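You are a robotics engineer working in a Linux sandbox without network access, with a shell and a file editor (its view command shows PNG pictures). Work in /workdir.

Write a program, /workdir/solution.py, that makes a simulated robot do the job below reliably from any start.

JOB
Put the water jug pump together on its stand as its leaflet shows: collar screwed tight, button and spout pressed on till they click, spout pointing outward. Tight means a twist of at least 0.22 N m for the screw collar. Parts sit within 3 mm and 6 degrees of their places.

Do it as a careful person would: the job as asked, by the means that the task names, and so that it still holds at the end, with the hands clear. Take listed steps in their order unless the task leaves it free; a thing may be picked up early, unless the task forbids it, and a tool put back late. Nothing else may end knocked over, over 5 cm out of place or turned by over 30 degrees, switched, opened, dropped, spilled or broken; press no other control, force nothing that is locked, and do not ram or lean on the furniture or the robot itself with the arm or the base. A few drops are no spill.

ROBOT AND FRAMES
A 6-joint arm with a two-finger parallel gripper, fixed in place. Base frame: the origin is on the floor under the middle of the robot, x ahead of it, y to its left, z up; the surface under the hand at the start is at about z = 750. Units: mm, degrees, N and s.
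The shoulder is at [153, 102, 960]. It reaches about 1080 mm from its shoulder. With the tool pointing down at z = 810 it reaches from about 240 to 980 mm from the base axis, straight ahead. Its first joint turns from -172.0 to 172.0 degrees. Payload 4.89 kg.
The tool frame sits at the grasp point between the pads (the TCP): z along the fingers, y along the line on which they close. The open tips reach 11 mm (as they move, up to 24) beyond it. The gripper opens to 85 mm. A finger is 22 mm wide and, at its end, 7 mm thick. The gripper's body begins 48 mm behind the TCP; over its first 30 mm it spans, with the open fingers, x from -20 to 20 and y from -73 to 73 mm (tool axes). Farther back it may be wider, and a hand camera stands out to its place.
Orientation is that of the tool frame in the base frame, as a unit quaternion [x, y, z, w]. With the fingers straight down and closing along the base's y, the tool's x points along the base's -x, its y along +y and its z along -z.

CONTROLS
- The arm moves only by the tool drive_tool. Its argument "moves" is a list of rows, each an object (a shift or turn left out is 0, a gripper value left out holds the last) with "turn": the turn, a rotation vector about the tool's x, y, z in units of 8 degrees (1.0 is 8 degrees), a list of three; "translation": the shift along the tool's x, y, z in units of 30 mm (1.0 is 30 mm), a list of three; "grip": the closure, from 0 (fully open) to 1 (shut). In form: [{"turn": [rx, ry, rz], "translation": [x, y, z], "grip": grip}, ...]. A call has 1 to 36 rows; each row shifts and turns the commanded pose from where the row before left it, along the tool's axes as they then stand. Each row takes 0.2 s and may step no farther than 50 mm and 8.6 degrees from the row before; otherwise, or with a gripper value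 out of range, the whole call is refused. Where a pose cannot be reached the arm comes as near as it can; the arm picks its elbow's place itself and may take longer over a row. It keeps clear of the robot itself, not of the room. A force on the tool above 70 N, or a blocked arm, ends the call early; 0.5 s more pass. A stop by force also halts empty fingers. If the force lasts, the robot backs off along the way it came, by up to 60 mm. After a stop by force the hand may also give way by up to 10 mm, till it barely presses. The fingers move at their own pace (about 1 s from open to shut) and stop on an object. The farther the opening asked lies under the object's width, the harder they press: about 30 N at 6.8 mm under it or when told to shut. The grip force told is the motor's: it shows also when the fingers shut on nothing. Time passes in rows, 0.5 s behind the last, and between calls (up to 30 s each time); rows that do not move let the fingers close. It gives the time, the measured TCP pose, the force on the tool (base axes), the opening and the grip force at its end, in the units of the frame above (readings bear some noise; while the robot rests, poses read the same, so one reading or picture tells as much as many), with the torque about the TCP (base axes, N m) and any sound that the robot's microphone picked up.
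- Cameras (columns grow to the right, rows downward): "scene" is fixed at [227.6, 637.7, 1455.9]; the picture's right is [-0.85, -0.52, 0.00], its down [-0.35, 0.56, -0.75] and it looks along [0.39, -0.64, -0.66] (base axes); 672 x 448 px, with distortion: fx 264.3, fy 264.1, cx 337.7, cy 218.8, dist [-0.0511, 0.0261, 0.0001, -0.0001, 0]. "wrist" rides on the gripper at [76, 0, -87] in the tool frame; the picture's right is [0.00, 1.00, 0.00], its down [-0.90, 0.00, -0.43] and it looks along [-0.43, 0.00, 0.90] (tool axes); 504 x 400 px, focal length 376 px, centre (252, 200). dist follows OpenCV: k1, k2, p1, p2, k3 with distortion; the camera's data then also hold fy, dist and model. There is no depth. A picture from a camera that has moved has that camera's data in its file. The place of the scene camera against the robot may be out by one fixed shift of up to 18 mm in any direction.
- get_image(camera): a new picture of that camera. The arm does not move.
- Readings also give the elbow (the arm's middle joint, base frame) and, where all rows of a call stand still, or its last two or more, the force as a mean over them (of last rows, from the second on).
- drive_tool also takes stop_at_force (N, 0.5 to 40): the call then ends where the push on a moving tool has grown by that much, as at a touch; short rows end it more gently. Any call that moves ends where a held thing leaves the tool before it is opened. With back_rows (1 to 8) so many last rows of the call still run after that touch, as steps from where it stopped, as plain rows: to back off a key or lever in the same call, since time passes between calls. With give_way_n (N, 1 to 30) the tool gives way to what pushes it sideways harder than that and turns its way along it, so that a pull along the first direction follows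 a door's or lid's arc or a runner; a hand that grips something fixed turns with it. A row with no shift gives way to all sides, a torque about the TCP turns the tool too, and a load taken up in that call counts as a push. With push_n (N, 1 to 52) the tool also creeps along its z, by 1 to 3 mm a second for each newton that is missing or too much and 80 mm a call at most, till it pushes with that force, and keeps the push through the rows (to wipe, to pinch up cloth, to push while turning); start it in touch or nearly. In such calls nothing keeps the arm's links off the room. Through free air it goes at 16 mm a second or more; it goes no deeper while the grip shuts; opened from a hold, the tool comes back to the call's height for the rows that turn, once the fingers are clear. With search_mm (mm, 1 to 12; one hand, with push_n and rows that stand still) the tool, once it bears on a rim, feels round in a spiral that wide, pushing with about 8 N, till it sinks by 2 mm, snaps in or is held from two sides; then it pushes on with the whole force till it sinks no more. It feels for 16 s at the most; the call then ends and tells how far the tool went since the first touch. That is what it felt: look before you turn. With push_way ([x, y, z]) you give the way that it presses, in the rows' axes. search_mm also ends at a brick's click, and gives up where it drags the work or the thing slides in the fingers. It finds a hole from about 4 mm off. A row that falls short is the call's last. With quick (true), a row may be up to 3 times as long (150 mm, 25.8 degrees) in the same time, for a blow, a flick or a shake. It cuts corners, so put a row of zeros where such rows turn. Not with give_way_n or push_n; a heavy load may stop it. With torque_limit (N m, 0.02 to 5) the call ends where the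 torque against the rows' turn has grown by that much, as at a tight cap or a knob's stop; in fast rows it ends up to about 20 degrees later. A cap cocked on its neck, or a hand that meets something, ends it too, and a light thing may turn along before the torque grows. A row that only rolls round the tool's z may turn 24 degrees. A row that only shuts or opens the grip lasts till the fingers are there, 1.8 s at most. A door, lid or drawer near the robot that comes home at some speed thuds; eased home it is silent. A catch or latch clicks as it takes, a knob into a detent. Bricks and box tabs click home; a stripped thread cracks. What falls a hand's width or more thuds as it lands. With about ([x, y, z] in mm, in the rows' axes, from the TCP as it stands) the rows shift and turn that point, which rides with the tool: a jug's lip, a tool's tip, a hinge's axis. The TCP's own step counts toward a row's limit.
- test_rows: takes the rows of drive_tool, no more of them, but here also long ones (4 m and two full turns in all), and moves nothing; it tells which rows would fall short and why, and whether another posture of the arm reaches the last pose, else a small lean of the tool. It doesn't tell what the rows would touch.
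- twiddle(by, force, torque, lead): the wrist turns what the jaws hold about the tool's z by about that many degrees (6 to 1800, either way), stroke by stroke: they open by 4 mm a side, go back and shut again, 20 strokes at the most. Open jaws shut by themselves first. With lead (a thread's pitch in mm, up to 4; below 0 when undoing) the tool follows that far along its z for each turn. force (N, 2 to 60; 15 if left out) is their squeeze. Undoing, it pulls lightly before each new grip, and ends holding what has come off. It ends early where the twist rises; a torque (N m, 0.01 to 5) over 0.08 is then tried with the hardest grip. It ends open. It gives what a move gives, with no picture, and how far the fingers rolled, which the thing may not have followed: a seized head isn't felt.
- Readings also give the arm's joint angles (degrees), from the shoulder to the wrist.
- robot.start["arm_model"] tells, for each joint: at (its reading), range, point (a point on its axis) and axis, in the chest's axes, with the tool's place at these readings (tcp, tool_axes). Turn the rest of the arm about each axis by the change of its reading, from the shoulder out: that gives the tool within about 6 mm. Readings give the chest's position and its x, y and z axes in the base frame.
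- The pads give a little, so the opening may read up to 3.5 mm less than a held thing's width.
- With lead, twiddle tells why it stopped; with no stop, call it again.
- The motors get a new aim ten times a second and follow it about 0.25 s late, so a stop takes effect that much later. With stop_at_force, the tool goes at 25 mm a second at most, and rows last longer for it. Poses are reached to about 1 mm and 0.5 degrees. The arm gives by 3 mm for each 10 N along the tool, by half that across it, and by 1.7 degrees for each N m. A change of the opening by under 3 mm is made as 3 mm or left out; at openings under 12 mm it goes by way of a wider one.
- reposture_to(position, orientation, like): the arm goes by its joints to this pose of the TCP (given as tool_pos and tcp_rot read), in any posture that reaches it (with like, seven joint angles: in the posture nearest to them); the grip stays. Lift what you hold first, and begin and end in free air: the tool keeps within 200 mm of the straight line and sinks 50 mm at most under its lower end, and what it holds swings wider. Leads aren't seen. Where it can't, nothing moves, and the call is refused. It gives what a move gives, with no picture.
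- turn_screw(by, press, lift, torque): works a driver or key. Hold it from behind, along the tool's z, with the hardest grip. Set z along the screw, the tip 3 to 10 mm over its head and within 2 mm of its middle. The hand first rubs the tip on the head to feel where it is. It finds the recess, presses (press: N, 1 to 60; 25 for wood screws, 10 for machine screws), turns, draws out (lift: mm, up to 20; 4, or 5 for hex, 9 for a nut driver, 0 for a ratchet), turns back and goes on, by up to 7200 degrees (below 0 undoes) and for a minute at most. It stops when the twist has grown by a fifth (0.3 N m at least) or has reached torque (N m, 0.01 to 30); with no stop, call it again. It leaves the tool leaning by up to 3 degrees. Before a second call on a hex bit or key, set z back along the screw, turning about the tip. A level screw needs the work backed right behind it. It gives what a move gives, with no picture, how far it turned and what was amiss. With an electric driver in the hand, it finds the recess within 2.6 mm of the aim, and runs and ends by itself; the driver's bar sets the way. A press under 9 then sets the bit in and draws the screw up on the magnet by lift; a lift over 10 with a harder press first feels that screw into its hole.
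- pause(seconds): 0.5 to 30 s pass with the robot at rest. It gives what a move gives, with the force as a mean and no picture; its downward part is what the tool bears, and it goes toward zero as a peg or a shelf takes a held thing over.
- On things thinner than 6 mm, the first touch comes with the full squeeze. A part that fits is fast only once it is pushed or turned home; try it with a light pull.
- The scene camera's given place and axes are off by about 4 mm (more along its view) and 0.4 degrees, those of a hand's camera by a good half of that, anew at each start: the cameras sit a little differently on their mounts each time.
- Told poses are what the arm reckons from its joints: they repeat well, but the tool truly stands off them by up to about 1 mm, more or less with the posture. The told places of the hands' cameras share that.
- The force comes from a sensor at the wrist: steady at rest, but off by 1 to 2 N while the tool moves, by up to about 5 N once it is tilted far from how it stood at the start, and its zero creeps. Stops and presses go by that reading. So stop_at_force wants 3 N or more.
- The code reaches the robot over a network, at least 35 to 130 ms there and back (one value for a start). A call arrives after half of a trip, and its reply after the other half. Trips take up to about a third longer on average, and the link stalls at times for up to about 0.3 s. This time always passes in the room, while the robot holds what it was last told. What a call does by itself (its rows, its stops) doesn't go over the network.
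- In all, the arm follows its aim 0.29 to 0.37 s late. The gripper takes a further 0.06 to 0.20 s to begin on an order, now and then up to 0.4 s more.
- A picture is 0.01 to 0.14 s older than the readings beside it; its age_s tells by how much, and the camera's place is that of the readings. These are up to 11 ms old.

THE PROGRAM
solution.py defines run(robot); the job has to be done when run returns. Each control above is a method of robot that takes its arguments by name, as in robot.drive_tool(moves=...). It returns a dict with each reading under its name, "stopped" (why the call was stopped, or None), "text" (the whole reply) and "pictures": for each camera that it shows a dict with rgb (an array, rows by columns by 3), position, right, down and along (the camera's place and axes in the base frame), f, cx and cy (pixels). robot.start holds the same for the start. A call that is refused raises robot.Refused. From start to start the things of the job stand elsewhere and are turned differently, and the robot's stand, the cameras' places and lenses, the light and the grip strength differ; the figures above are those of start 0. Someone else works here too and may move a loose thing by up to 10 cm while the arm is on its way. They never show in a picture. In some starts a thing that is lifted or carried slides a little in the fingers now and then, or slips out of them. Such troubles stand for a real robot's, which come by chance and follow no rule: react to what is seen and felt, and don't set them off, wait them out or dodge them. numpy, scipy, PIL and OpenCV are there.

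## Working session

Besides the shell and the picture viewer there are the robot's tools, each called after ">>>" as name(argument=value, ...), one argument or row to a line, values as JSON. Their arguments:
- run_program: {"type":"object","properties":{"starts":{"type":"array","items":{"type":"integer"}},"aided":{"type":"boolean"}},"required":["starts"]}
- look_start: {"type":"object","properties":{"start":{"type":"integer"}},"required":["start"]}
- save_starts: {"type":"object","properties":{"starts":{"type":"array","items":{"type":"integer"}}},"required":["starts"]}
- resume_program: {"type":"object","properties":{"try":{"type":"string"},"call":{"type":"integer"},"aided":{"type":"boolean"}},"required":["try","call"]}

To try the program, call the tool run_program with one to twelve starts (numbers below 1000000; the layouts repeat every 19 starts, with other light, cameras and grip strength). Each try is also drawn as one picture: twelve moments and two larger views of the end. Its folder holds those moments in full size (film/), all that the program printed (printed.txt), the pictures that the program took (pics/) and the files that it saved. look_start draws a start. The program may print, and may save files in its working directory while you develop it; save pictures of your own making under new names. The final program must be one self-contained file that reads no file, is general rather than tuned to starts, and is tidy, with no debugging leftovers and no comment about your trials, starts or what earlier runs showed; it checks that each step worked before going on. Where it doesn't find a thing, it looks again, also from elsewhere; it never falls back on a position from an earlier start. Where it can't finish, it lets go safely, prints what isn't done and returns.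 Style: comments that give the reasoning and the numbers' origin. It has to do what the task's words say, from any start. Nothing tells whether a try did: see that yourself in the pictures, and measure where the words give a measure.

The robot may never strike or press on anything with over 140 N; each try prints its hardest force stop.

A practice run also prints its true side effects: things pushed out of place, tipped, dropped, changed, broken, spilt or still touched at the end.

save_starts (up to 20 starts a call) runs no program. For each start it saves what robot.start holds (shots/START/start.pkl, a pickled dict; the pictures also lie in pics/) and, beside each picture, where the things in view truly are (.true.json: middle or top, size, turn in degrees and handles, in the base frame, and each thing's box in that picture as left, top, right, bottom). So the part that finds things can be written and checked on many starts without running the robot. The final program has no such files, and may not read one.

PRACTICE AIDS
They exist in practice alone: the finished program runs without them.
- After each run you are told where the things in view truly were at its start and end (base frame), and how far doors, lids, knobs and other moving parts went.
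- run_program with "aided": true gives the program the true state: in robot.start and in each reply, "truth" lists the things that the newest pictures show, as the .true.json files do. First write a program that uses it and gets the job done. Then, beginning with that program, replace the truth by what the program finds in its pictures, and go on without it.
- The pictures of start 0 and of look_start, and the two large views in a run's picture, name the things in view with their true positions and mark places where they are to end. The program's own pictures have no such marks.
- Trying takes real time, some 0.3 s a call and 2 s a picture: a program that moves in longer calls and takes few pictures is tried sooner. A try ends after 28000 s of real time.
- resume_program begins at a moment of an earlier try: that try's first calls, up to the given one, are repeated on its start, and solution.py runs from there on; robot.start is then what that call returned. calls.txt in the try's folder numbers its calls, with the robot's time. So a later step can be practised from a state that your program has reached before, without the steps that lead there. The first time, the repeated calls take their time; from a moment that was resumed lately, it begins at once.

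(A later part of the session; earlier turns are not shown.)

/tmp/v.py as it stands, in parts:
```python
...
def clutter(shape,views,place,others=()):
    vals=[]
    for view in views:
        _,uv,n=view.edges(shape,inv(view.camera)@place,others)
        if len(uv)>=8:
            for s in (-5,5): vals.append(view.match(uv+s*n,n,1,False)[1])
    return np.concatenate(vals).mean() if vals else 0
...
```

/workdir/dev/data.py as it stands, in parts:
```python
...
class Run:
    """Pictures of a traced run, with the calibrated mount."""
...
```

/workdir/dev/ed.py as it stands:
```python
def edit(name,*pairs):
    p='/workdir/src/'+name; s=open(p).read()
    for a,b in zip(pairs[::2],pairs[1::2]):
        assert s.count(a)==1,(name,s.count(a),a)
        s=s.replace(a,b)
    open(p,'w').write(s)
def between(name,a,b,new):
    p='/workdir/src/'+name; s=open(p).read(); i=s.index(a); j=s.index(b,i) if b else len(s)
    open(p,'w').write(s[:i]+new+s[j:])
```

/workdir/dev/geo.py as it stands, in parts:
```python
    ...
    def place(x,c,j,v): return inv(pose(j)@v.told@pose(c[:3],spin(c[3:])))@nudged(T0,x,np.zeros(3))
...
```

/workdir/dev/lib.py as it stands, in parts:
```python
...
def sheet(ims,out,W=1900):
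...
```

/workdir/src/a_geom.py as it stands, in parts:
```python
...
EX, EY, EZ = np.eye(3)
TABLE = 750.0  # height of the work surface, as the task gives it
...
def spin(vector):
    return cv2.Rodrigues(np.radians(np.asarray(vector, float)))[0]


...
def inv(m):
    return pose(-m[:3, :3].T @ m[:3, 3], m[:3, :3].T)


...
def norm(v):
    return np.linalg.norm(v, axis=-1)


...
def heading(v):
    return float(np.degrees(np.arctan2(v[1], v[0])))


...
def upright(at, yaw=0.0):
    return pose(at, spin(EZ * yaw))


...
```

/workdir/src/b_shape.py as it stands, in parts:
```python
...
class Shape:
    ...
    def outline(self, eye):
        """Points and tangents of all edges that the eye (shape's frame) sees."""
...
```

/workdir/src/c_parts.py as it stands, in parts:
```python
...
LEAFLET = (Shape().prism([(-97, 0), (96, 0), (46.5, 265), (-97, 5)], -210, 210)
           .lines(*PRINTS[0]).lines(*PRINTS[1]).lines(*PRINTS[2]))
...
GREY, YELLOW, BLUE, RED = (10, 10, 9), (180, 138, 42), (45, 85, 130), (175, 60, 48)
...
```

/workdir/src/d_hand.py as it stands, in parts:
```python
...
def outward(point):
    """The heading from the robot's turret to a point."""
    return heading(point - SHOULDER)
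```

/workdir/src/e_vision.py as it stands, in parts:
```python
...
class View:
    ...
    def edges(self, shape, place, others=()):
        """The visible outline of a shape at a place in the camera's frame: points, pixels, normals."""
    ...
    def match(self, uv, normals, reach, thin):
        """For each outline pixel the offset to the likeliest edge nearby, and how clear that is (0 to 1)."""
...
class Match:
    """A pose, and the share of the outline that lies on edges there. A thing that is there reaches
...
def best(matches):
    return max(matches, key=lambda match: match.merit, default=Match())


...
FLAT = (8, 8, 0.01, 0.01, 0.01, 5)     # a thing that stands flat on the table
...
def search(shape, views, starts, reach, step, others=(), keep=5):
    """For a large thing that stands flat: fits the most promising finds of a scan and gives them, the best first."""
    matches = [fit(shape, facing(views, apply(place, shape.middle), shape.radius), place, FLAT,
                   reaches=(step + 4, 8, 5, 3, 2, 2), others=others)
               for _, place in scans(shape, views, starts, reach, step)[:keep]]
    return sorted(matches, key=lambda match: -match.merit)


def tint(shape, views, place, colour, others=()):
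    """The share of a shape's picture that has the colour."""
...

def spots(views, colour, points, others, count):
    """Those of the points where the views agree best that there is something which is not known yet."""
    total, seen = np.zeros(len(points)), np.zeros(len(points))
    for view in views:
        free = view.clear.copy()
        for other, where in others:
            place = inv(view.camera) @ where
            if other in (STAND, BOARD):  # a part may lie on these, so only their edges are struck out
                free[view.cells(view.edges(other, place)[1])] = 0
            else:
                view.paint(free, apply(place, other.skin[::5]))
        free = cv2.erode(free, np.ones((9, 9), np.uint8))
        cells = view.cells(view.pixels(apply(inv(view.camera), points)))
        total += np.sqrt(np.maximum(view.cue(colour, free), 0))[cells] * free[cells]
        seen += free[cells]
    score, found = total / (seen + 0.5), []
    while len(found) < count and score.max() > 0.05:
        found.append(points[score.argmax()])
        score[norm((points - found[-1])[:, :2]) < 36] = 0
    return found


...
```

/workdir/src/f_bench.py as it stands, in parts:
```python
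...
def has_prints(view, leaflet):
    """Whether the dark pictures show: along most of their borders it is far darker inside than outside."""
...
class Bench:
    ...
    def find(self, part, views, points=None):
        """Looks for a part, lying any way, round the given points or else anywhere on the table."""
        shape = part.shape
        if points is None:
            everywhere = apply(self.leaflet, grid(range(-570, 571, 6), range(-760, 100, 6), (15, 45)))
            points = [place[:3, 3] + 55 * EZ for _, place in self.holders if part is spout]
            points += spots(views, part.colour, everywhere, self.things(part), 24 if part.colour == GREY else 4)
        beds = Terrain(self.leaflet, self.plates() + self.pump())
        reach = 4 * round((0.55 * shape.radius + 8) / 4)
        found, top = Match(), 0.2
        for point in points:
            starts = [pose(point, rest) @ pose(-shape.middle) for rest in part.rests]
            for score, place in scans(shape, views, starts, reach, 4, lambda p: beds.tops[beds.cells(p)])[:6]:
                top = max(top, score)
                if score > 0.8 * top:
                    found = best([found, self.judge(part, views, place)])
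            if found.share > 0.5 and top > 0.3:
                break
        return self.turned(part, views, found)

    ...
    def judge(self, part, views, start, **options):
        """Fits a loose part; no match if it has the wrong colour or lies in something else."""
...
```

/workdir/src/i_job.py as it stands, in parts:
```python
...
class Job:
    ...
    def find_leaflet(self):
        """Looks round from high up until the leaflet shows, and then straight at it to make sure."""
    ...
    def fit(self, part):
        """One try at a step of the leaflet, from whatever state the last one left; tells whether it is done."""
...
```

```bash
cd /workdir && cat > /tmp/e.py <<'E'
exec(open('/workdir/dev/ed.py').read())
edit('e_vision.py','''def spots(views''','''def clutter(shape, views, place):
    """How much of an edge there is 5 pixels to either side of the outline. Among the turns of the coil any outline
    finds edges, but as many beside it; beside a plain part that is truly there, it is under 0.6 of the share."""
    values = [np.zeros(1)]
    for view in views:
        _, uv, normals = view.edges(shape, inv(view.camera) @ place)
        values += [view.match(uv + side * normals, normals, 1, False)[1] for side in (-5, 5) if len(uv)]
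    return float(np.concatenate(values).mean())


def spots(views''')
edit('f_bench.py','''                top = max(top, score)
                if score > 0.8 * top:
                    found = best([found, self.judge(part, views, place)])
''','''                match = self.judge(part, views, place) if score > 0.8 * top else Match()
                if match.count and (part not in (riser, spout) or clutter(shape, views, match.place) < 0.8 * match.share):
                    found, top = best([found, match]), max(top, score)
''')
E
python3 /tmp/e.py; cat dev/t_find.py; grep -A45 "> fit pump spout" runs/034_start86/trace.txt | cut -c1-170 | head -60; grep -A62 "> fit pump spring" runs/034_start88/trace.txt | cut -c1-150 | head -64
```

```text
exec(open('/workdir/dev/data.py').read())
for k in eval(sys.argv[1]):
    V,tr=load(k); t0=time.time(); t=tr['pump leaflet']
    b=Bench(fit(LEAFLET,V[:15],upright((*t['centre'][:2],750),t['yaw']),FLAT).place)
    S=V[5:15]; m2=b.find_stand(V[15:16]); sh,b.stand,mount=calibrate(V[15:],m2.place,MOUNT)
    for v in V: v.mount_at(mount)
    t2=time.time(); b.find_boards(S); t3=time.time()
    out=[]
    for part in (body, collar, bung, button, ring, spout, bellows, spring, riser):
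        m=b.find(part,S)
        if m.share>SURE: b.loose[part]=m.place
        out.append((err(part,m.place,tr[part.name]) if m.count and part.name in tr else part.name+' NONE')+' %.2f'%m.share)
    print(k,'%.2f'%sh,len(b.boards),' | '.join(out),'times %.0f %.0f'%(t3-t2,time.time()-t3),flush=True)
    pickle.dump((b.leaflet,b.stand,mount,[p for _,p in b.boards],[(int(s.bounds[1,2])>35,p) for s,p in b.holders],{p.name:T for p,T in b.loose.items()}),open('/workdir/cache/bench%d.pkl'%k,'wb'))
 372  85   59 > fit pump spout
 378  87   61   locate pump spout [766.4 393.5 765.7] t2.8 y-45 ERR [-0.5  0.9 -1. ] tilt 3/2
 385  88   62   take pump spout gap 10.4 force 23 slant 0 pose [19. -1.  2. 64.]
 389  90   62   in_fingers [ 0.   0.1 -0.1] [ 0.   0.  -0.1] 0.83 ERR [-0.3 -0.4 -0.9] tilt 0/1
 392  91   62   in_fingers [ 0. -0.  3.] [-0.  0.  0.] 0.59 ERR [-0.   0.7 -2. ] tilt 0/3
 392  91   62   follow_stand  gone 1.1
 394  92   62   in_fingers [0.  0.  0.8] [-0.  0.  0.] 0.60 ERR [ 0.1 -0.2 -3.1] tilt 0/3
 400  93   63   in_fingers [ 0.   0.  -0.5] [ 0.  0. -0.] 0.59 ERR [-0.4  0.3 -2.2] tilt 0/3
 402  94   63   in_fingers [ 0.  -0.   0.2] [0. 0. 0.] 0.58 ERR [ 0.1 -0.1 -2.7] tilt 0/3
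 404  94   63   insert pump spout False at [66.8  0.3 67. ] t0.5 y-0
 404  94   63   > set_down 
 408  94   64     drive 4 False tcp [438.2 349.4 806.8] F [0.6, -0.5, 0.5] T [0.09, 0.05, -0.01] gap 10.4/23.8 stopped in row 29: the force on the tool changed by as much
 410  94   64   set_down  
 410  94   64 fit pump spout False
 410  94   64 > fit pump spout
 418  96   65   locate pump spout [427.4 320.8 761. ] t94.7 y80 ERR [-0.9 -0.6  0.4] tilt 95/95
 426  97   65   take pump spout gap 10.4 force 28 slant 45 pose [ 14. -47.  17.  15.]
 428  98   65   in_fingers [-0.2 -0.   0. ] [-0.4  0.   0.4] 0.66 ERR [-1.7  1.  -0.1] tilt 94/95
 432  99   65   in_fingers [-0.3  0.1 -0.3] [-0.5 -0.   0.4] 0.60 ERR [-0.7  0.  -1.5] tilt 1/3
 432  99   65   follow_stand  gone 1.7
 434 100   65   in_fingers [-0.  -0.1  0.1] [0.  0.  0.1] 0.72 ERR [-0.4  0.1 -1.6] tilt 0/2
 436 100   65   drive 4 False tcp [607.  504.6 877.8] F [-2.3, 1.9, 4.5] T [-0.32, -0.63, 0.18] gap 10.4/27.6 stopped in row 21: the force on the tool changed by as much 
 436 100   65   insert pump spout True at [65.9  0.7 71.9] t0.2 y-60
 444 102   66   follow_stand () gone 1.5
 444 102   66   inspect pump spout 0.8 [64.2  0.8 73.3] t0.0 y-59 ERR [-1.2  0.  -0.8] tilt 0/0
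 444 102   66   > correct_spout 
 448 104   68     locate pump spout [585.9 511.2 822.7] t0.2 y-103 ERR [-0.9  0.2 -1.2] tilt 0/0
 455 105   69     take pump spout gap 10.4 force 28 slant 0 pose [ 32.  -0.  -0. -45.]
 464 107   70     inspect pump spout 0.8 [64.3  1.4 73.3] t0.0 y0 ERR [-0.1  0.4 -0.8] tilt 0/0
 464 107   70 fit pump spout False
 464 107   70 > fit pump spout
 468 109   71   inspect pump spout 1.1 [64.2  1.4 73.6] t0.0 y0 ERR [-0.5  0.1 -0.5] tilt 0/0
 468 109   71   > correct_spout 
 472 111   72     locate pump spout [586.4 511.2 822.6] t0.9 y-45 ERR [-0.4  0.5 -1. ] tilt 1/0
 479 112   73     take pump spout gap 10.4 force 23 slant 0 pose [34. -0. -0. 79.]
 481 112   73     drive 12 True tcp [587.5 511.  878.9] F [-0.3, -3.9, 12.3] T [0.0, 0.13, 0.01] gap 10.4/23.3  []
 482 112   73     drive 18 True tcp [588.6 509.7 876.4] F [0.8, -8.9, 16.8] T [-0.08, 0.31, 0.01] gap 10.4/23.4  ['heard: snap']
 483 112   73     drive 1 True tcp [588.  510.3 877.1] F [1.3, -4.5, 1.5] T [-0.31, -0.08, -0.01] gap 10.4/23.7  []
 491 114   74     inspect pump spout 0.2 [64.8  0.9 72.7] t0.0 y-0 ERR [-0.4  0.3 -0.4] tilt 0/0
 491 114   74 fit pump spout False
 491 114   74 > fit pump spout
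 495 116   75   inspect pump spout -0.7 [64.8  1.  71.8] t0.0 y0 ERR [-0.2  0.5 -1.3] tilt 0/0
 495 116   75 fit pump spout True
 497 116   75 end
 166  50   46 > fit pump spring
 171  52   47   locate pump spring [474.4  45.2 750.3] t2.9 y176 ERR [ 0.1 -2.2  0.7] tilt 3/0
 179  53   47   take pump spring gap 29.0 force 35 slant 0 pose [-12.   0.  -0.  -4.]
 181  54   48   in_fingers [-0.  -0.2  0.9] [-0.1 -0.  -0.2] 0.37 ERR [-0.6 -1.4  0. ] tilt 0/0
 185  55   48   in_fingers [-0.   0.2 -0.3] [-0.6 -0.   1.2] 0.33 ERR [ 0.  -0.9  0.2] tilt 1/0
 187  56   48   in_fingers [-13.5  -0.2  12.5] [ 0.3 12.3  0.8] 0.39 ERR [ 13.2  -3.5 -12.8] tilt 12/1
 187  56   48   line_up pump spring False False
 192  57   48   in_fingers [ 0.  -0.2 -0.1] [0.1 0.  0.1] 0.36 ERR [15.7 -4.1 -9.7] tilt 0/12
 194  58   49   in_fingers [ 1.   0.  -3.7] [-0.4 -6.   0.2] 0.47 ERR [13.5 -3.2 -6.6] tilt 6/12
 194  58   49   line_up pump spring False False
 199  59   49   in_fingers [ 0.  -0.1  0.1] [-0.2  0.   0.1] 0.46 ERR [12.7 -3.9 -7.9] tilt 0/6
 201  60   49   in_fingers [ 0.  -0.1  0.1] [-0.3  0.   0.5] 0.45 ERR [13.  -3.2 -8.2] tilt 0/6
 203  60   50   drive 4 False tcp [607.1  12.3 905. ] F [-0.1, 0.6, -0.1] T [-0.13, -0.05, -0.01] gap 29.0/34.3 stopped in row 11: the force on the to
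 205  60   50   drive 4 False tcp [608.4  12.5 904.9] F [0.5, 0.0, 0.2] T [-0.03, 0.02, 0.0] gap 28.7/34.6 stopped in row 6: the force on the tool cha
 207  60   50   drive 4 False tcp [606.1  12.5 904.8] F [0.2, 0.3, -0.1] T [-0.05, 0.0, -0.01] gap 28.7/33.6 stopped in row 7: the force on the tool c
 209  60   50   drive 4 False tcp [607.5  13.3 904.9] F [0.1, 0.2, 0.0] T [-0.05, -0.01, 0.0] gap 28.7/34.2 stopped in row 5: the force on the tool ch
 211  60   50   drive 4 False tcp [606.   11.3 904.9] F [0.1, 0.1, 0.1] T [-0.05, -0.02, 0.02] gap 28.7/33.8 stopped in row 6: the force on the tool c
 213  60   50   drive 4 False tcp [606.8  14.1 904.9] F [0.4, -0.1, 0.3] T [-0.02, 0.02, 0.01] gap 28.7/33.7 stopped in row 5: the force on the tool c
 215  60   50   drive 4 False tcp [607.7  11.1 904.8] F [0.1, -0.2, 0.1] T [-0.04, -0.02, 0.0] gap 28.7/33.3 stopped in row 6: the force on the tool c
 217  60   50   drive 4 False tcp [608.4  13.  905.1] F [0.2, -0.4, 0.1] T [-0.01, 0.07, -0.02] gap 28.7/33.7 stopped in row 7: the force on the tool 
 219  60   50   drive 4 False tcp [605.8  12.1 904.6] F [-0.2, 0.0, -0.1] T [-0.04, -0.08, 0.01] gap 28.7/34.4 stopped in row 7: the force on the tool
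 221  60   50   drive 4 False tcp [608.1  13.6 904.6] F [0.1, 0.1, -0.1] T [-0.05, -0.01, 0.01] gap 28.7/33.6 stopped in row 6: the force on the tool 
 223  60   50   drive 4 False tcp [605.2  10.9 904.6] F [0.1, 0.4, -0.2] T [-0.08, -0.04, -0.02] gap 28.7/33.1 stopped in row 6: the force on the tool
 225  60   50   drive 4 False tcp [606.3  13.8 904.4] F [0.2, 0.1, -0.4] T [-0.02, -0.05, 0.01] gap 28.7/34.1 stopped in row 7: the force on the tool 
 227  60   50   drive 4 False tcp [607.5  10.6 904.6] F [0.3, 0.3, -0.1] T [-0.05, 0.02, 0.01] gap 28.7/34.2 stopped in row 6: the force on the tool c
 232  61   50   in_fingers [0.  0.2 0.3] [ 0.1  0.  -0.4] 0.38 ERR [12.9 -3.8 -8.3] tilt 0/5
 234  62   50   in_fingers [ 0.   0.1 -0. ] [ 0.2  0.  -0.6] 0.36 ERR [13.1 -2.9 -7.7] tilt 0/5
 236  62   50   drive 4 False tcp [607.1  12.3 904.6] F [0.2, -0.1, -0.3] T [0.01, -0.01, 0.01] gap 28.7/34.2 stopped in row 11: the force on the tool
 238  62   50   drive 4 False tcp [607.6  11.8 904.7] F [0.1, -0.2, 0.5] T [-0.02, 0.01, -0.01] gap 28.7/33.9 stopped in row 6: the force on the tool 
 240  62   50   drive 4 False tcp [606.5  12.1 904.6] F [0.3, 0.2, 0.1] T [-0.07, 0.01, -0.01] gap 28.7/33.5 stopped in row 5: the force on the tool c
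 242  62   50   drive 4 False tcp [607.5  12.8 904.8] F [0.8, 0.6, -0.1] T [-0.12, 0.06, -0.02] gap 28.7/34.0 stopped in row 6: the force on the tool 
 244  62   50   drive 4 False tcp [606.4  10.8 904.6] F [0.8, 0.0, -0.6] T [-0.03, 0.05, -0.01] gap 28.7/33.9 stopped in row 6: the force on the tool 
 246  62   50   drive 4 False tcp [606.2  13.4 904.2] F [-0.5, -0.1, -0.3] T [-0.02, -0.11, 0.01] gap 28.7/33.5 stopped in row 7: the force on the too
 248  62   50   drive 4 False tcp [607.5  11.4 904.5] F [0.0, -0.2, -0.3] T [-0.03, -0.05, 0.01] gap 28.7/33.9 stopped in row 6: the force on the tool
 250  62   50   drive 4 False tcp [609.3  11.5 904.7] F [-0.2, 0.3, -0.2] T [-0.04, -0.08, 0.0] gap 28.7/33.9 stopped in row 6: the force on the tool 
 252  62   51   drive 4 False tcp [605.3  12.  904.3] F [0.3, 0.4, 0.6] T [-0.07, 0.03, 0.0] gap 28.7/33.9 stopped in row 6: the force on the tool cha
 254  62   51   drive 4 False tcp [608.   13.9 904.5] F [-0.1, 0.5, 0.1] T [-0.1, -0.09, -0.02] gap 28.7/34.0 stopped in row 6: the force on the tool 
 256  62   51   drive 4 False tcp [606.4  10.5 904.5] F [-0.2, -0.3, -0.4] T [0.02, -0.1, 0.0] gap 28.7/34.1 stopped in row 7: the force on the tool c
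 258  62   51   drive 4 False tcp [605.3  13.7 904.4] F [0.1, 0.2, -0.1] T [-0.06, -0.07, 0.0] gap 28.7/33.6 stopped in row 7: the force on the tool c
 260  62   51   drive 4 False tcp [608.2   9.8 904.6] F [0.1, 0.3, -0.1] T [-0.04, -0.02, -0.01] gap 28.7/33.6 stopped in row 5: the force on the tool
 260  62   51   insert pump spring False at [ 2.1 -0.3 92.8] t0.3 y-100
 260  62   51   > set_down 
 264  62   52     drive 4 False tcp [402.9 344.7 804.7] F [0.4, -0.2, -0.1] T [0.02, 0.03, 0.01] gap 28.7/33.7 stopped in row 31: the force on the too
 266  62   52   set_down  
 266  62   52 fit pump spring False
 266  62   52 > fit pump spring
 275  64   52   find pump spring 0.44 [409.9 344.6 747.5] t1.3 y180
 275  64   52   locate pump spring [409.9 344.6 747.5] t1.3 y180 ERR [ 1.2 -2.4 -2. ] tilt 1/0
 283  65   52   take pump spring gap 28.7 force 36 slant 0 pose [29.  0.  0. -1.]
 285  66   53   in_fingers [-2.1 -0.   0.6] [0.1 1.5 2.2] 0.52 ERR [ 2.8  0.4 -2.4] tilt 2/0
 289  67   53   in_fingers [-0.  -0.  -0.3] [0.1 0.  0.2] 0.52 ERR [ 2.2 -1.7 -2.4] tilt 0/1
 291  68   53   in_fingers [-0.   0.1  0. ] [-0.1  0.  -0.1] 0.50 ERR [ 1.8 -2.1 -2.7] tilt 0/1
 293  68   53   drive 4 False tcp [620.2   9.7 895.9] F [0.0, -0.4, 0.0] T [0.01, -0.05, 0.02] gap 28.7/35.7 stopped in row 12: the force on the tool 
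 295  68   53   drive 4 False tcp [620.2   9.5 881.7] F [0.9, 0.2, -0.1] T [-0.06, 0.03, -0.03] gap 28.7/35.0 stopped in row 21: the force on the tool
 295  68   53   insert pump spring True at [ 0.  -0.8 77.8] t0.5 y-138
 303  70   54   inspect pump spring 1.4 [ 0.1 -1.7 79.4] t0.0 y-149 ERR [-1.2 -0.9  0.8] tilt 0/0
 303  70   54 fit pump spring True
 303  70   54 > fit pump bellows
 309  72   55   find pump bellows 0.40 [ 611.3 -166.5  755.7] t2.5 y-0
 309  72   55   locate pump bellows [ 610.6 -166.6  757.4] t0.6 y0 ERR [-1.1 -0.5 -0.6] tilt 1/0
 316  73   55   take pump bellows gap 40.3 force 40 slant 0 pose [-30.  -0.   0.   2.]
 318  74   55   in_fingers [ 0.5 -0.1 -1. ] [ 0.1  0.6 -0. ] 0.72 ERR [-1.6 -0.   0.6] tilt 1/0
 322  75   56   in_fingers [-0. -0. -0.] [ 0.1  0.  -0. ] 0.70 ERR [-0.9 -0.9  1. ] tilt 1/1
 324  76   56   in_fingers [0. 0. 0.] [-0.   0.1  0. ] 0.69 ERR [-0.9 -1.1  0.6] tilt 0/1
```

```bash
cd /workdir && cat > /tmp/v.py <<'E'
exec(open('/workdir/dev/data.py').read())
R=Run('034_start94'); R.mount=R.told
ims=[]
for n in range(1,14):
    v=R(n); m=find_leaflet(v); print(n,'%.2f'%m.share,m.count, m.count and (m.place[:3,3],heading(m.place[:3,0])),v.camera[:3,3],heading(v.camera[:3,2]))
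    L=upright((860.7,67,750),-90); f=fit(LEAFLET,[v],L,FLAT); print('    true: %.2f'%f.share,f.count,'%.2f'%tint(LEAFLET,[v],f.place,GREY),has_prints(v,f.place))
    ims.append(cv2.resize(v.rgb[::-1,::-1,::-1],None,fx=.7,fy=.7))
sheet(ims,'pics/a.png',1800)
E
python3 /tmp/v.py
```

```text
1 0.00 0 0 [ 505.9   57.6 1083.5] 7.379741444303635
    true: 0.45 459 0.94 True
2 0.00 0 0 [ 487.    90.5 1083. ] 52.17722379849316
    true: 0.69 239 0.88 False
3 0.00 0 0 [ 495.5   21.  1083.3] -37.714328250160584
    true: 0.29 324 0.89 False
4 0.00 0 0 [ 450.   100.7 1083.7] 97.24224848188504
    true: 0.00 0 0.00 False
5 0.00 0 0 [ 462.1    2.5 1083.8] -82.46952969267915
    true: 0.00 0 0.00 False
6 0.00 0 0 [ 575.7   66.9 1082.9] 7.402419502279698
    true: 0.72 302 0.95 True
7 0.00 0 0 [ 556.8   99.7 1083.4] 52.1751621399049
    true: 0.78 211 0.96 True
8 0.00 0 0 [ 565.7   30.3 1082.8] -37.76674312425865
    true: 0.23 219 0.98 False
9 0.00 0 0 [ 520.   109.2 1083. ] 97.21488163623297
    true: 0.00 0 0.00 False
10 0.00 0 0 [ 532.5   11.2 1083.3] -82.91006868290667
    true: 0.00 0 0.00 False
11 0.00 0 0 [ 499.6  -93.2 1083.1] -12.09521247289904
    true: 0.61 296 0.92 True
12 0.47 618 (array([860.56,  66.57, 750.  ]), -89.69922988031824) [ 493.   -56.  1084.3] 33.15050229735541
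    true: 0.47 618 0.95 True
13 0.40 806 (array([863.07,  70.51, 750.  ]), -90.46020453551262) [ 496.9  -64.  1083.6] 23.537394773655468
    true: 0.40 801 0.95 True
```

View /workdir/pics/a.png

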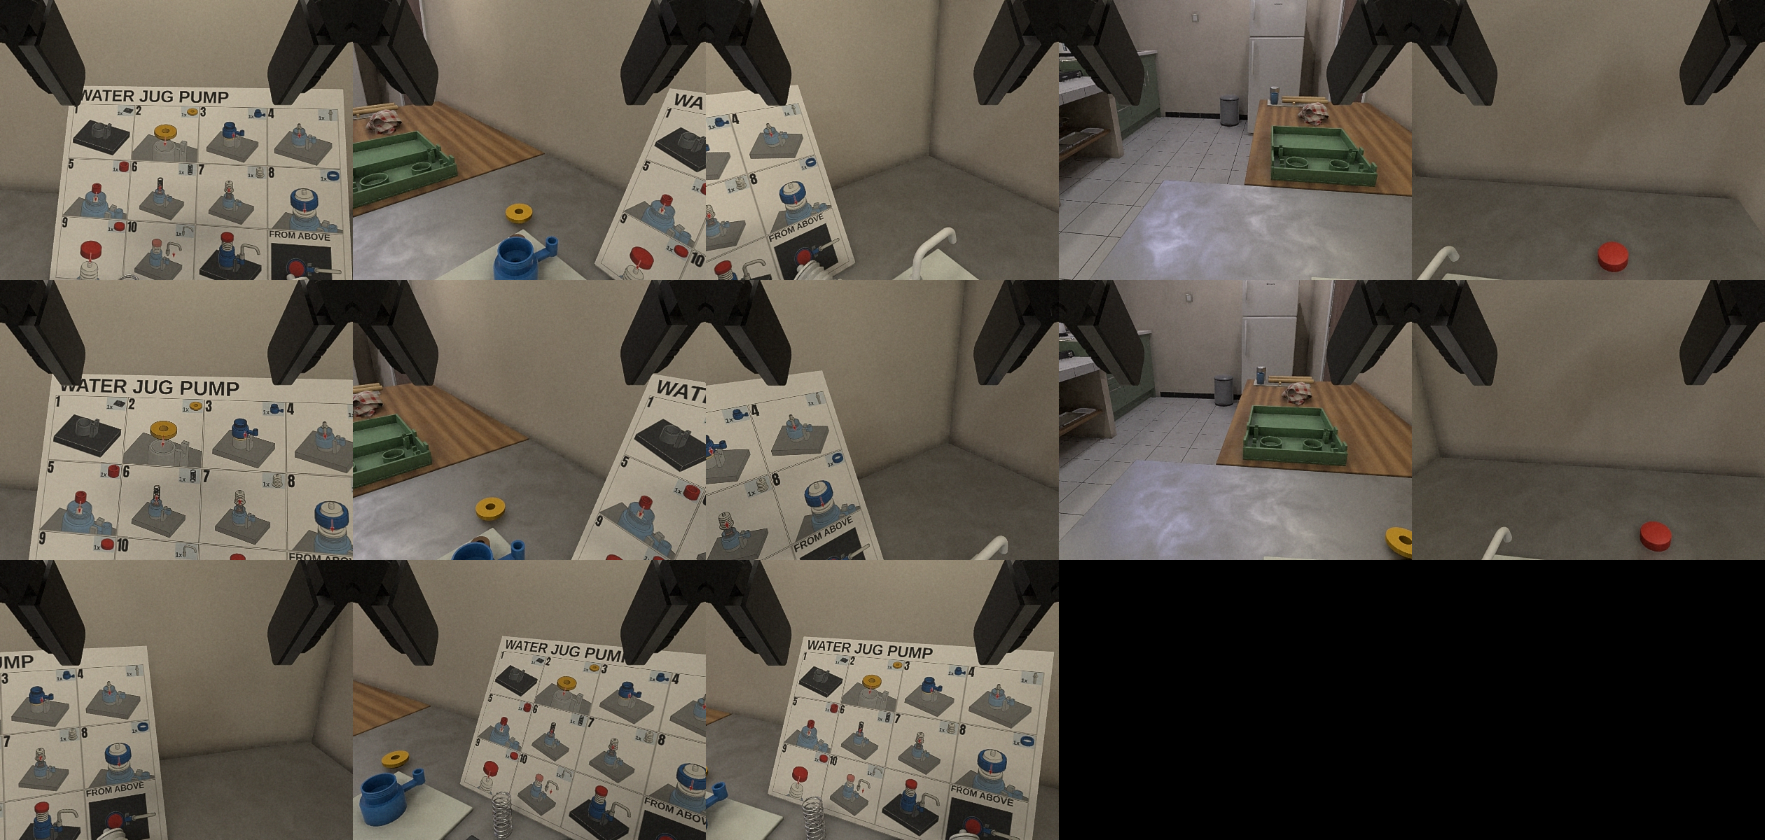

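```bash
cd /workdir && cat > /tmp/v.py <<'E'
exec(open('/workdir/dev/data.py').read())
import re
def fl(view,aheads,reach,step,keep,asides=(-24,-8,8,24)):
    points = [view.camera[:3, 3] * [1, 1, 0] + spin(EZ * (heading(view.camera[:3, 2]) + aside)) @ [ahead, 0, TABLE] for ahead in aheads for aside in asides]
    starts = [upright(p, outward(p) - 90 + yaw) for p in points for yaw in range(-36, 37, 6)]
    return best(match for match in search(LEAFLET, [view], starts, reach, step,keep=keep) if tint(LEAFLET, [view], match.place, GREY) > 0.7 and has_prints(view, match.place))
tot=np.zeros(4); cnt=0; T=np.zeros(4)
for d in sorted(glob.glob('runs/03[0-4]*/log.pkl'))[int(sys.argv[1])::2]:
    R=Run(d.split('/')[1])
    if not R.log['pics']: continue
    L=R.log['pics'][max(R.log['pics'])]['leaflet']; R.mount=R.told
    for n in [n for n,e in R.log['pics'].items() if 'leaflet' not in e][:7]:
        v=R(n); f=fit(LEAFLET,[v],L,FLAT)
        if f.share>0.33 and has_prints(v,f.place):
            r=[]
            for i,a in enumerate([((450,650,850),112,14,5),((450,650,850),112,14,15),((400,600,800),110,10,5),((400,600,800),110,10,12)]):
                t=time.time(); m=fl(v,*a); T[i]+=time.time()-t; r.append(int(m.share>0.3 and norm((m.place-L)[:2,3])<25))
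            tot+=r; cnt+=1
            if min(r)==0: print(d[5:17],n,'%.2f'%f.share,round(norm((L-v.camera)[:2,3])),r,flush=True)
print(cnt,tot,T/cnt)
E
(OMP_NUM_THREADS=1 timeout 570 python3 /tmp/v.py 0 > /tmp/o1 2>&1 & OMP_NUM_THREADS=1 timeout 570 python3 /tmp/v.py 1 > /tmp/o2 2>&1; wait; cat /tmp/o1 /tmp/o2); grep -h -A3 "locate pump spring" runs/03[234]*/trace.txt | grep -E "locate|in_fingers" | cut -c18-110 | paste - - - | awk '{print}' | cut -c1-230 | head -40
```

```text
032_start63/ 1 0.65 540 [0, 0, 0, 0]
Traceback (most recent call last):
  File "/tmp/v.py", line 9, in <module>
    R=Run(d.split('/')[1])
  File "<string>", line 26, in __init__
KeyError: 'told'
032_start64/ 1 0.63 551 [0, 0, 0, 0]
032_start75/ 3 0.65 602 [1, 1, 0, 0]
033_start80/ 1 0.73 522 [0, 0, 0, 0]
033_start82/ 1 0.58 552 [0, 0, 0, 0]
034_start86/ 1 0.79 595 [0, 0, 0, 0]
034_start92/ 2 0.61 616 [0, 0, 0, 0]
034_start94/ 3 0.50 375 [0, 0, 0, 0]
034_start94/ 6 0.72 292 [0, 0, 1, 1]
034_start94/ 7 0.72 312 [0, 0, 0, 0]
48 [40. 40. 40. 40.] [0.55 1.29 0.6  1.09]
ocate pump spring [936.7 366.7 751.1] t0.6 y78 ERR [-0.4  0.4  1.6] tilt 1/0	n_fingers [-0.   0.2 -0.8] [ 0.6 -0.   2.3] 0.45 ERR [-0.5  0.7  2.1] tilt 0/0	n_fingers [-0.   0.4 -0.4] [ 0.3 -0.1  3.2] 0.45 ERR [0.1 0.8 1.6] tilt 0/
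ocate pump spring [548.2 523.2 759.5] t0.2 y-16 ERR [0.1 0.2 2. ] tilt 0/0	n_fingers [ 0.   0.2 -0.1] [-0.1  0.   0.2] 0.41 ERR [ 0.7 -0.5  1.6] tilt 0/0	n_fingers [-0.   0.3 -0.6] [-0.1 -0.   0.6] 0.41 ERR [-0.2 -0.   2.3] tilt 0
ocate pump spring [568.9  97.1 750.9] t0.4 y-175 ERR [-0.3  0.9  1.4] tilt 0/0	n_fingers [-0.   0.3 -0.4] [-0.  -0.1 -0.1] 0.49 ERR [-0.8 -0.3  1.7] tilt 0/0	n_fingers [-0.   0.1  0. ] [ 0.  -0.1  0.3] 0.42 ERR [-0.6 -0.1  1.1] ti
ocate pump spring [664.4 475.7 751.6] t0.3 y171 ERR [ 0.2 -0.5  2.1] tilt 0/0	n_fingers [-0.  -0.1 -1.3] [-0.1 -0.1  0.7] 0.45 ERR [0.1 0.3 1.9] tilt 0/0	n_fingers [ 0.  -0.1 -0.2] [-0.3 -0.   0.1] 0.46 ERR [ 0.2 -0.8  2.1] tilt 0
ocate pump spring [659.7 215.5 759.4] t0.3 y-99 ERR [-0.4 -0.5  1.8] tilt 0/0	n_fingers [-0.   0.1 -0.4] [ 0.  -0.   1.5] 0.45 ERR [-0.5 -0.3  2.1] tilt 0/0	n_fingers [-0.   0.  -0.5] [-0.1 -0.   0.4] 0.50 ERR [-0.7  0.1  2.1] til
ocate pump spring [473.9  49.7 750.9] t0.3 y78 ERR [-0.1  0.6  1.4] tilt 0/0	n_fingers [ 0.  -0.1 -0.9] [-0.1 -0.   0.8] 0.47 ERR [-0.8  0.3  1.7] tilt 0/0	n_fingers [0.  0.  0.8] [-0.3  0.1  0.9] 0.41 ERR [-0.1  0.   2.7] tilt 0/
ocate pump spring [713.8 496.5 751.1] t0.3 y-98 ERR [-1.2  0.3  1.6] tilt 0/0	n_fingers [-0.   0.3 -0.6] [-0.  -0.  -0.1] 0.55 ERR [-1.5  0.   1.4] tilt 0/0	ocate pump spring [683.7 242.5 759. ] t0.7 y-100 ERR [-0.5  1.2  1.5] til
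n_fingers [ 0.  -0.1 -0. ] [ 0.9 -0.  -0.1] 0.36 ERR [-0.5 -0.1  1.9] tilt 1/0	n_fingers [-0.   0.3 -0.6] [-0.5 -0.1  1.2] 0.53 ERR [-1.   0.6  1.3] tilt 1/1	ocate pump spring [497.1 161.2 751.9] t0.4 y-3 ERR [-0.1  0.1  2.3] tilt
n_fingers [-0.  -0.2 -0.6] [ 0.1 -0.1  0.1] 0.44 ERR [0.4 0.2 2. ] tilt 0/0	n_fingers [-0.   0.   0.1] [-0.1 -0.1  2. ] 0.56 ERR [-0.5  0.1  2.8] tilt 0/0	ocate pump spring [664.4 404.5 760. ] t0.4 y102 ERR [0.2 0.3 2.5] tilt 0/0
n_fingers [-0.   0.3  0.3] [ 0.2 -0.1  2.1] 0.49 ERR [ 1.2 -0.6  1.6] tilt 0/0	n_fingers [-0.   0.2 -0.3] [-0.4 -0.1  1.6] 0.50 ERR [ 0.9 -0.1  1.9] tilt 0/0	ocate pump spring [712.5 227.1 759. ] t0.1 y178 ERR [ 0.4 -0.9  1.5] til
n_fingers [-0.  -0.1  0.1] [-0.  -0.  -0.2] 0.55 ERR [0.5 0.2 1.2] tilt 0/0	n_fingers [ 0.   0.2 -0.1] [-0.1 -0.   0.5] 0.46 ERR [0.4 0.1 1.5] tilt 0/0	ocate pump spring [728.9 147.9 750.9] t0.2 y104 ERR [-0.2  0.9  1.4] tilt 0/0
n_fingers [-0.   0.2 -0.3] [-0.1 -0.   0.6] 0.44 ERR [0.5 1.7 1.3] tilt 0/0	n_fingers [-0.  -0.  -0.1] [ 0.1 -0.   1.6] 0.55 ERR [0.8 1.  1.9] tilt 0/0	ocate pump spring [547.9 523.3 759.3] t0.2 y-22 ERR [-0.2  0.2  1.8] tilt 0/0
n_fingers [-0.   0.2 -0.6] [-0.4 -0.   0.5] 0.40 ERR [-0.5 -0.1  1.9] tilt 0/0	n_fingers [-0.   0.2 -0.6] [-0.  -0.   0.4] 0.40 ERR [ 0.  -0.3  1.9] tilt 0/0	ocate pump spring [514.8  32.5 751.3] t1.3 y18 ERR [ 0.4 -0.1  1.7] tilt
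n_fingers [-0.   0.1 -0.6] [0.2 0.  0.9] 0.51 ERR [-0.5  0.1  2.1] tilt 0/0	n_fingers [-0.   0.   0.3] [-0.4 -0.1  0.9] 0.53 ERR [0.2 0.3 1.7] tilt 1/0	ocate pump spring [664.1 404.4 759.6] t0.4 y105 ERR [-0.   0.2  2. ] tilt 0/0
n_fingers [-0.   0.4 -0.2] [ 0.1 -0.1  1.8] 0.47 ERR [0.  0.5 1.8] tilt 0/0	n_fingers [-0.   0.1 -0.3] [-0.3 -0.   1.2] 0.48 ERR [0.2 0.  2.1] tilt 0/0	ocate pump spring [477.3 190.7 751. ] t0.3 y6 ERR [-0.8 -0.4  1.5] tilt 0/0
n_fingers [-0.  -0.3 -0.1] [ 0.4 -0.1  1. ] 0.51 ERR [0.1 0.2 1.4] tilt 0/0	n_fingers [-0.  0. -0.] [ 0.  -0.1  1.2] 0.40 ERR [-0.8 -0.2  1.2] tilt 0/0	ocate pump spring [894.3 406.3 750.3] t0.0 y131 ERR [-0.7  0.3  0.8] tilt 0/0
n_fingers [-0.   0.1 -1. ] [ 0.  -0.   0.5] 0.51 ERR [-1.1  0.   1.7] tilt 0/0	n_fingers [-0.   0.3 -0.3] [ 0.1 -0.   1.2] 0.44 ERR [-0.9  0.7  1.9] tilt 0/0	ocate pump spring [821.1  39.5 758.6] t0.3 y-0 ERR [-0.   0.5  1.1] tilt
n_fingers [-0.   0.2 -0.7] [ 0.  -0.1  1.3] 0.42 ERR [-0.1  0.3  1.6] tilt 0/0	n_fingers [-0.   0.1 -0.1] [-0.2 -0.1  1.7] 0.48 ERR [-0.  -0.1  1.5] tilt 0/0	ocate pump spring [498.2  65.3 750.5] t0.7 y-91 ERR [0.8 0.1 1. ] tilt 1
n_fingers [ 0.   0.1 -0.8] [-0.1 -0.  -1.1] 0.46 ERR [ 0.6 -0.1  1.4] tilt 0/0	n_fingers [0.  0.1 0.6] [ 0.  -0.   0.4] 0.48 ERR [ 0.4 -0.1  1.1] tilt 0/0	ocate pump spring [ 508.5 -130.5  750.9] t0.3 y-5 ERR [0.4 0.4 1.3] tilt 0/
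n_fingers [-0.   0.3 -1.4] [-0.1 -0.1  0.9] 0.46 ERR [-0.3  0.7  2.3] tilt 0/0	n_fingers [-0.   0.   0.1] [-0.2 -0.   1.1] 0.43 ERR [-0.1  1.   2.4] tilt 0/0	ocate pump spring [886.4 324.7 751.2] t0.3 y-161 ERR [-0.6  0.5  1.7] ti
n_fingers [-0.  -0.2 -1. ] [ 0.1 -0.   0.9] 0.57 ERR [-1.   0.4  1.9] tilt 0/0	n_fingers [-0.   0.  -1.4] [-0.1 -0.1  0.2] 0.44 ERR [-0.5  0.7 10.8] tilt 0/1	ocate pump spring [463.6 227.7 749.5] t0.1 y110 ERR [-0.4 -0.4 -0. ] til
n_fingers [-0.  -0.2 -0.7] [ 0.5 -0.  -1.3] 0.52 ERR [-0.7  0.4  0.9] tilt 0/0	n_fingers [ 0.   0.1 -0.1] [-0.4 -0.  -0.4] 0.48 ERR [-0.7  0.1  1.3] tilt 0/1	ocate pump spring [936.7 366.  750.8] t0.2 y31 ERR [-0.4 -0.1  1.3] tilt
n_fingers [-0.   0.1 -0.4] [ 0.4 -0.   0.6] 0.46 ERR [ 0.5 -0.1  1.3] tilt 0/0	n_fingers [ 0.   0.1 -1.3] [-0.6  0.   0.9] 0.42 ERR [-0.1 -0.3  2.9] tilt 1/0	ocate pump spring [547.5 522.7 759. ] t0.2 y-67 ERR [-0.4 -0.2  1.4] til
n_fingers [-0.   0.2 -0.7] [ 0.  -0.  -0.4] 0.46 ERR [-0.1 -1.1  2. ] tilt 0/0	n_fingers [-0.   0.1 -0.3] [ 0.2 -0.  -0.7] 0.52 ERR [-0.1 -0.2  1.7] tilt 0/0	ocate pump spring [515.   32.6 751.3] t0.4 y9 ERR [0.9 0.3 1.8] tilt 0/0
n_fingers [-0.   0.3 -0.9] [-0.4 -0.   1.4] 0.45 ERR [0.1 0.  2.7] tilt 0/0	n_fingers [-0.   0.2  0. ] [-0.4 -0.   0.7] 0.46 ERR [0.1 0.3 2. ] tilt 0/1	ocate pump spring [664.1 404.3 759.6] t0.1 y99 ERR [-0.   0.3  2.1] tilt 0/0
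n_fingers [-0.   0.3  0.1] [ 0.2 -0.1  1.2] 0.48 ERR [-0.2  0.2  2.2] tilt 0/0	n_fingers [-0.   0.1 -0.3] [-0.3 -0.   0.4] 0.51 ERR [0.1 0.1 2.5] tilt 0/0	ocate pump spring [894.7 406.8 751.1] t0.4 y-164 ERR [-0.4  0.6  1.6] tilt 
n_fingers [-0.   0.2 -1.3] [ 0.4 -0.   3.7] 0.47 ERR [-0.8  0.5  2. ] tilt 0/0	n_fingers [ 0.   0.3 -0.9] [ 0.2 -0.   1.1] 0.41 ERR [-1.1  1.1  2.5] tilt 0/0	ocate pump spring [570.2  97.  751.2] t1.3 y-90 ERR [0.7 0.4 1.6] tilt 1
n_fingers [ 0.   0.  -0.2] [-0.2 -0.   1.6] 0.42 ERR [ 0.7 -0.3  1.7] tilt 0/0	n_fingers [-0.   0.1 -0.1] [ 0.1 -0.   2.1] 0.53 ERR [ 0.5 -0.5  1.6] tilt 0/0	ocate pump spring [664.  476.7 751.1] t0.5 y175 ERR [-0.3  0.6  1.6] til
n_fingers [ 0.   0.2 -0.4] [ 0.1 -0.  -0.8] 0.45 ERR [-0.2  0.6  1.5] tilt 0/0	n_fingers [ 0.  -0.1 -0.1] [-0. -0.  1.] 0.51 ERR [-0.2  0.4  1.8] tilt 0/0	ocate pump spring [474.4  45.2 750.3] t2.9 y176 ERR [ 0.1 -2.2  0.7] tilt 3
n_fingers [-0.  -0.2  0.9] [-0.1 -0.  -0.2] 0.37 ERR [-0.6 -1.4  0. ] tilt 0/0	n_fingers [-0.   0.2 -0.3] [-0.6 -0.   1.2] 0.33 ERR [ 0.  -0.9  0.2] tilt 1/0	ocate pump spring [409.9 344.6 747.5] t1.3 y180 ERR [ 1.2 -2.4 -2. ] til
n_fingers [-2.1 -0.   0.6] [0.1 1.5 2.2] 0.52 ERR [ 2.8  0.4 -2.4] tilt 2/0	n_fingers [-0.  -0.  -0.3] [0.1 0.  0.2] 0.52 ERR [ 2.2 -1.7 -2.4] tilt 0/1	ocate pump spring [714.  496.1 749.9] t0.2 y-103 ERR [-1.   0.   0.4] tilt 0/0
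n_fingers [-0.   0.  -0.7] [-0.2 -0.   0. ] 0.53 ERR [-1.  -0.8  0.5] tilt 0/0	ocate pump spring [718.8 421.5 748.8] t0.3 y-161 ERR [-1.2  0.4 -0.7] tilt 0/0	n_fingers [-0.   0.1 -0.9] [-0.1 -0.1 -0.8] 0.53 ERR [-0.9 -0.5  0.1] ti
n_fingers [-0.   0.2 -0. ] [ 0. -0. -1.] 0.49 ERR [-1.1  0.3  0.6] tilt 0/0	ocate pump spring [497.1 162.1 751.1] t0.5 y-3 ERR [-0.  -0.1  1.5] tilt 0/0	n_fingers [-0.   0.1 -0.4] [ 0.3 -0.1  1.1] 0.44 ERR [0.3 0.1 1.9] tilt 0/0
n_fingers [-0.   0.1  0.1] [-0.2 -0.1  1.4] 0.46 ERR [-0.3 -0.3  1.6] tilt 0/0	ocate pump spring [664.6 402.4 756.3] t1.1 y92 ERR [ 0.7 -1.  -1.2] tilt 1/0	n_fingers [ 0.1  0.1 -3.1] [-0.2  0.   0.4] 0.48 ERR [0.3 0.4 1.4] tilt 0/
n_fingers [ 0.   0.2 -0.1] [-0.3 -0.   1.2] 0.50 ERR [0.1 0.8 1.9] tilt 1/1	ocate pump spring [712.1 227.7 758.6] t0.4 y173 ERR [ 0.1 -0.5  1.1] tilt 0/0	n_fingers [-0.  -0.1 -0.8] [ 0.1 -0.   0.4] 0.57 ERR [-0.3 -0.1  1.3] tilt 0
n_fingers [ 0.   0.  -0.2] [ 0.1 -0.1  1. ] 0.49 ERR [0.1 0.  1.4] tilt 0/0	ocate pump spring [566.2 150.5 752.8] t0.7 y173 ERR [ 0.8 -0.5  3.2] tilt 1/0	n_fingers [-0.  -0.1 -0.7] [ 0.4 -0.1 -0.6] 0.39 ERR [ 0.9 -0.6  3.1] tilt 0
n_fingers [-0. -0. -0.] [-0.6 -0.1  1.5] 0.48 ERR [ 0.6 -0.4  2.4] tilt 0/0	ocate pump spring [727.8 146.7 751.8] t0.3 y105 ERR [-1.4 -0.4  2.3] tilt 0/0	n_fingers [0.  0.2 0.1] [-0.4 -0.  -0.7] 0.44 ERR [-0.4  0.3  1.6] tilt 0/0
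n_fingers [ 0.   0.1 -0.1] [0.2 0.  0. ] 0.55 ERR [-0.4  0.5  2. ] tilt 0/1		
```

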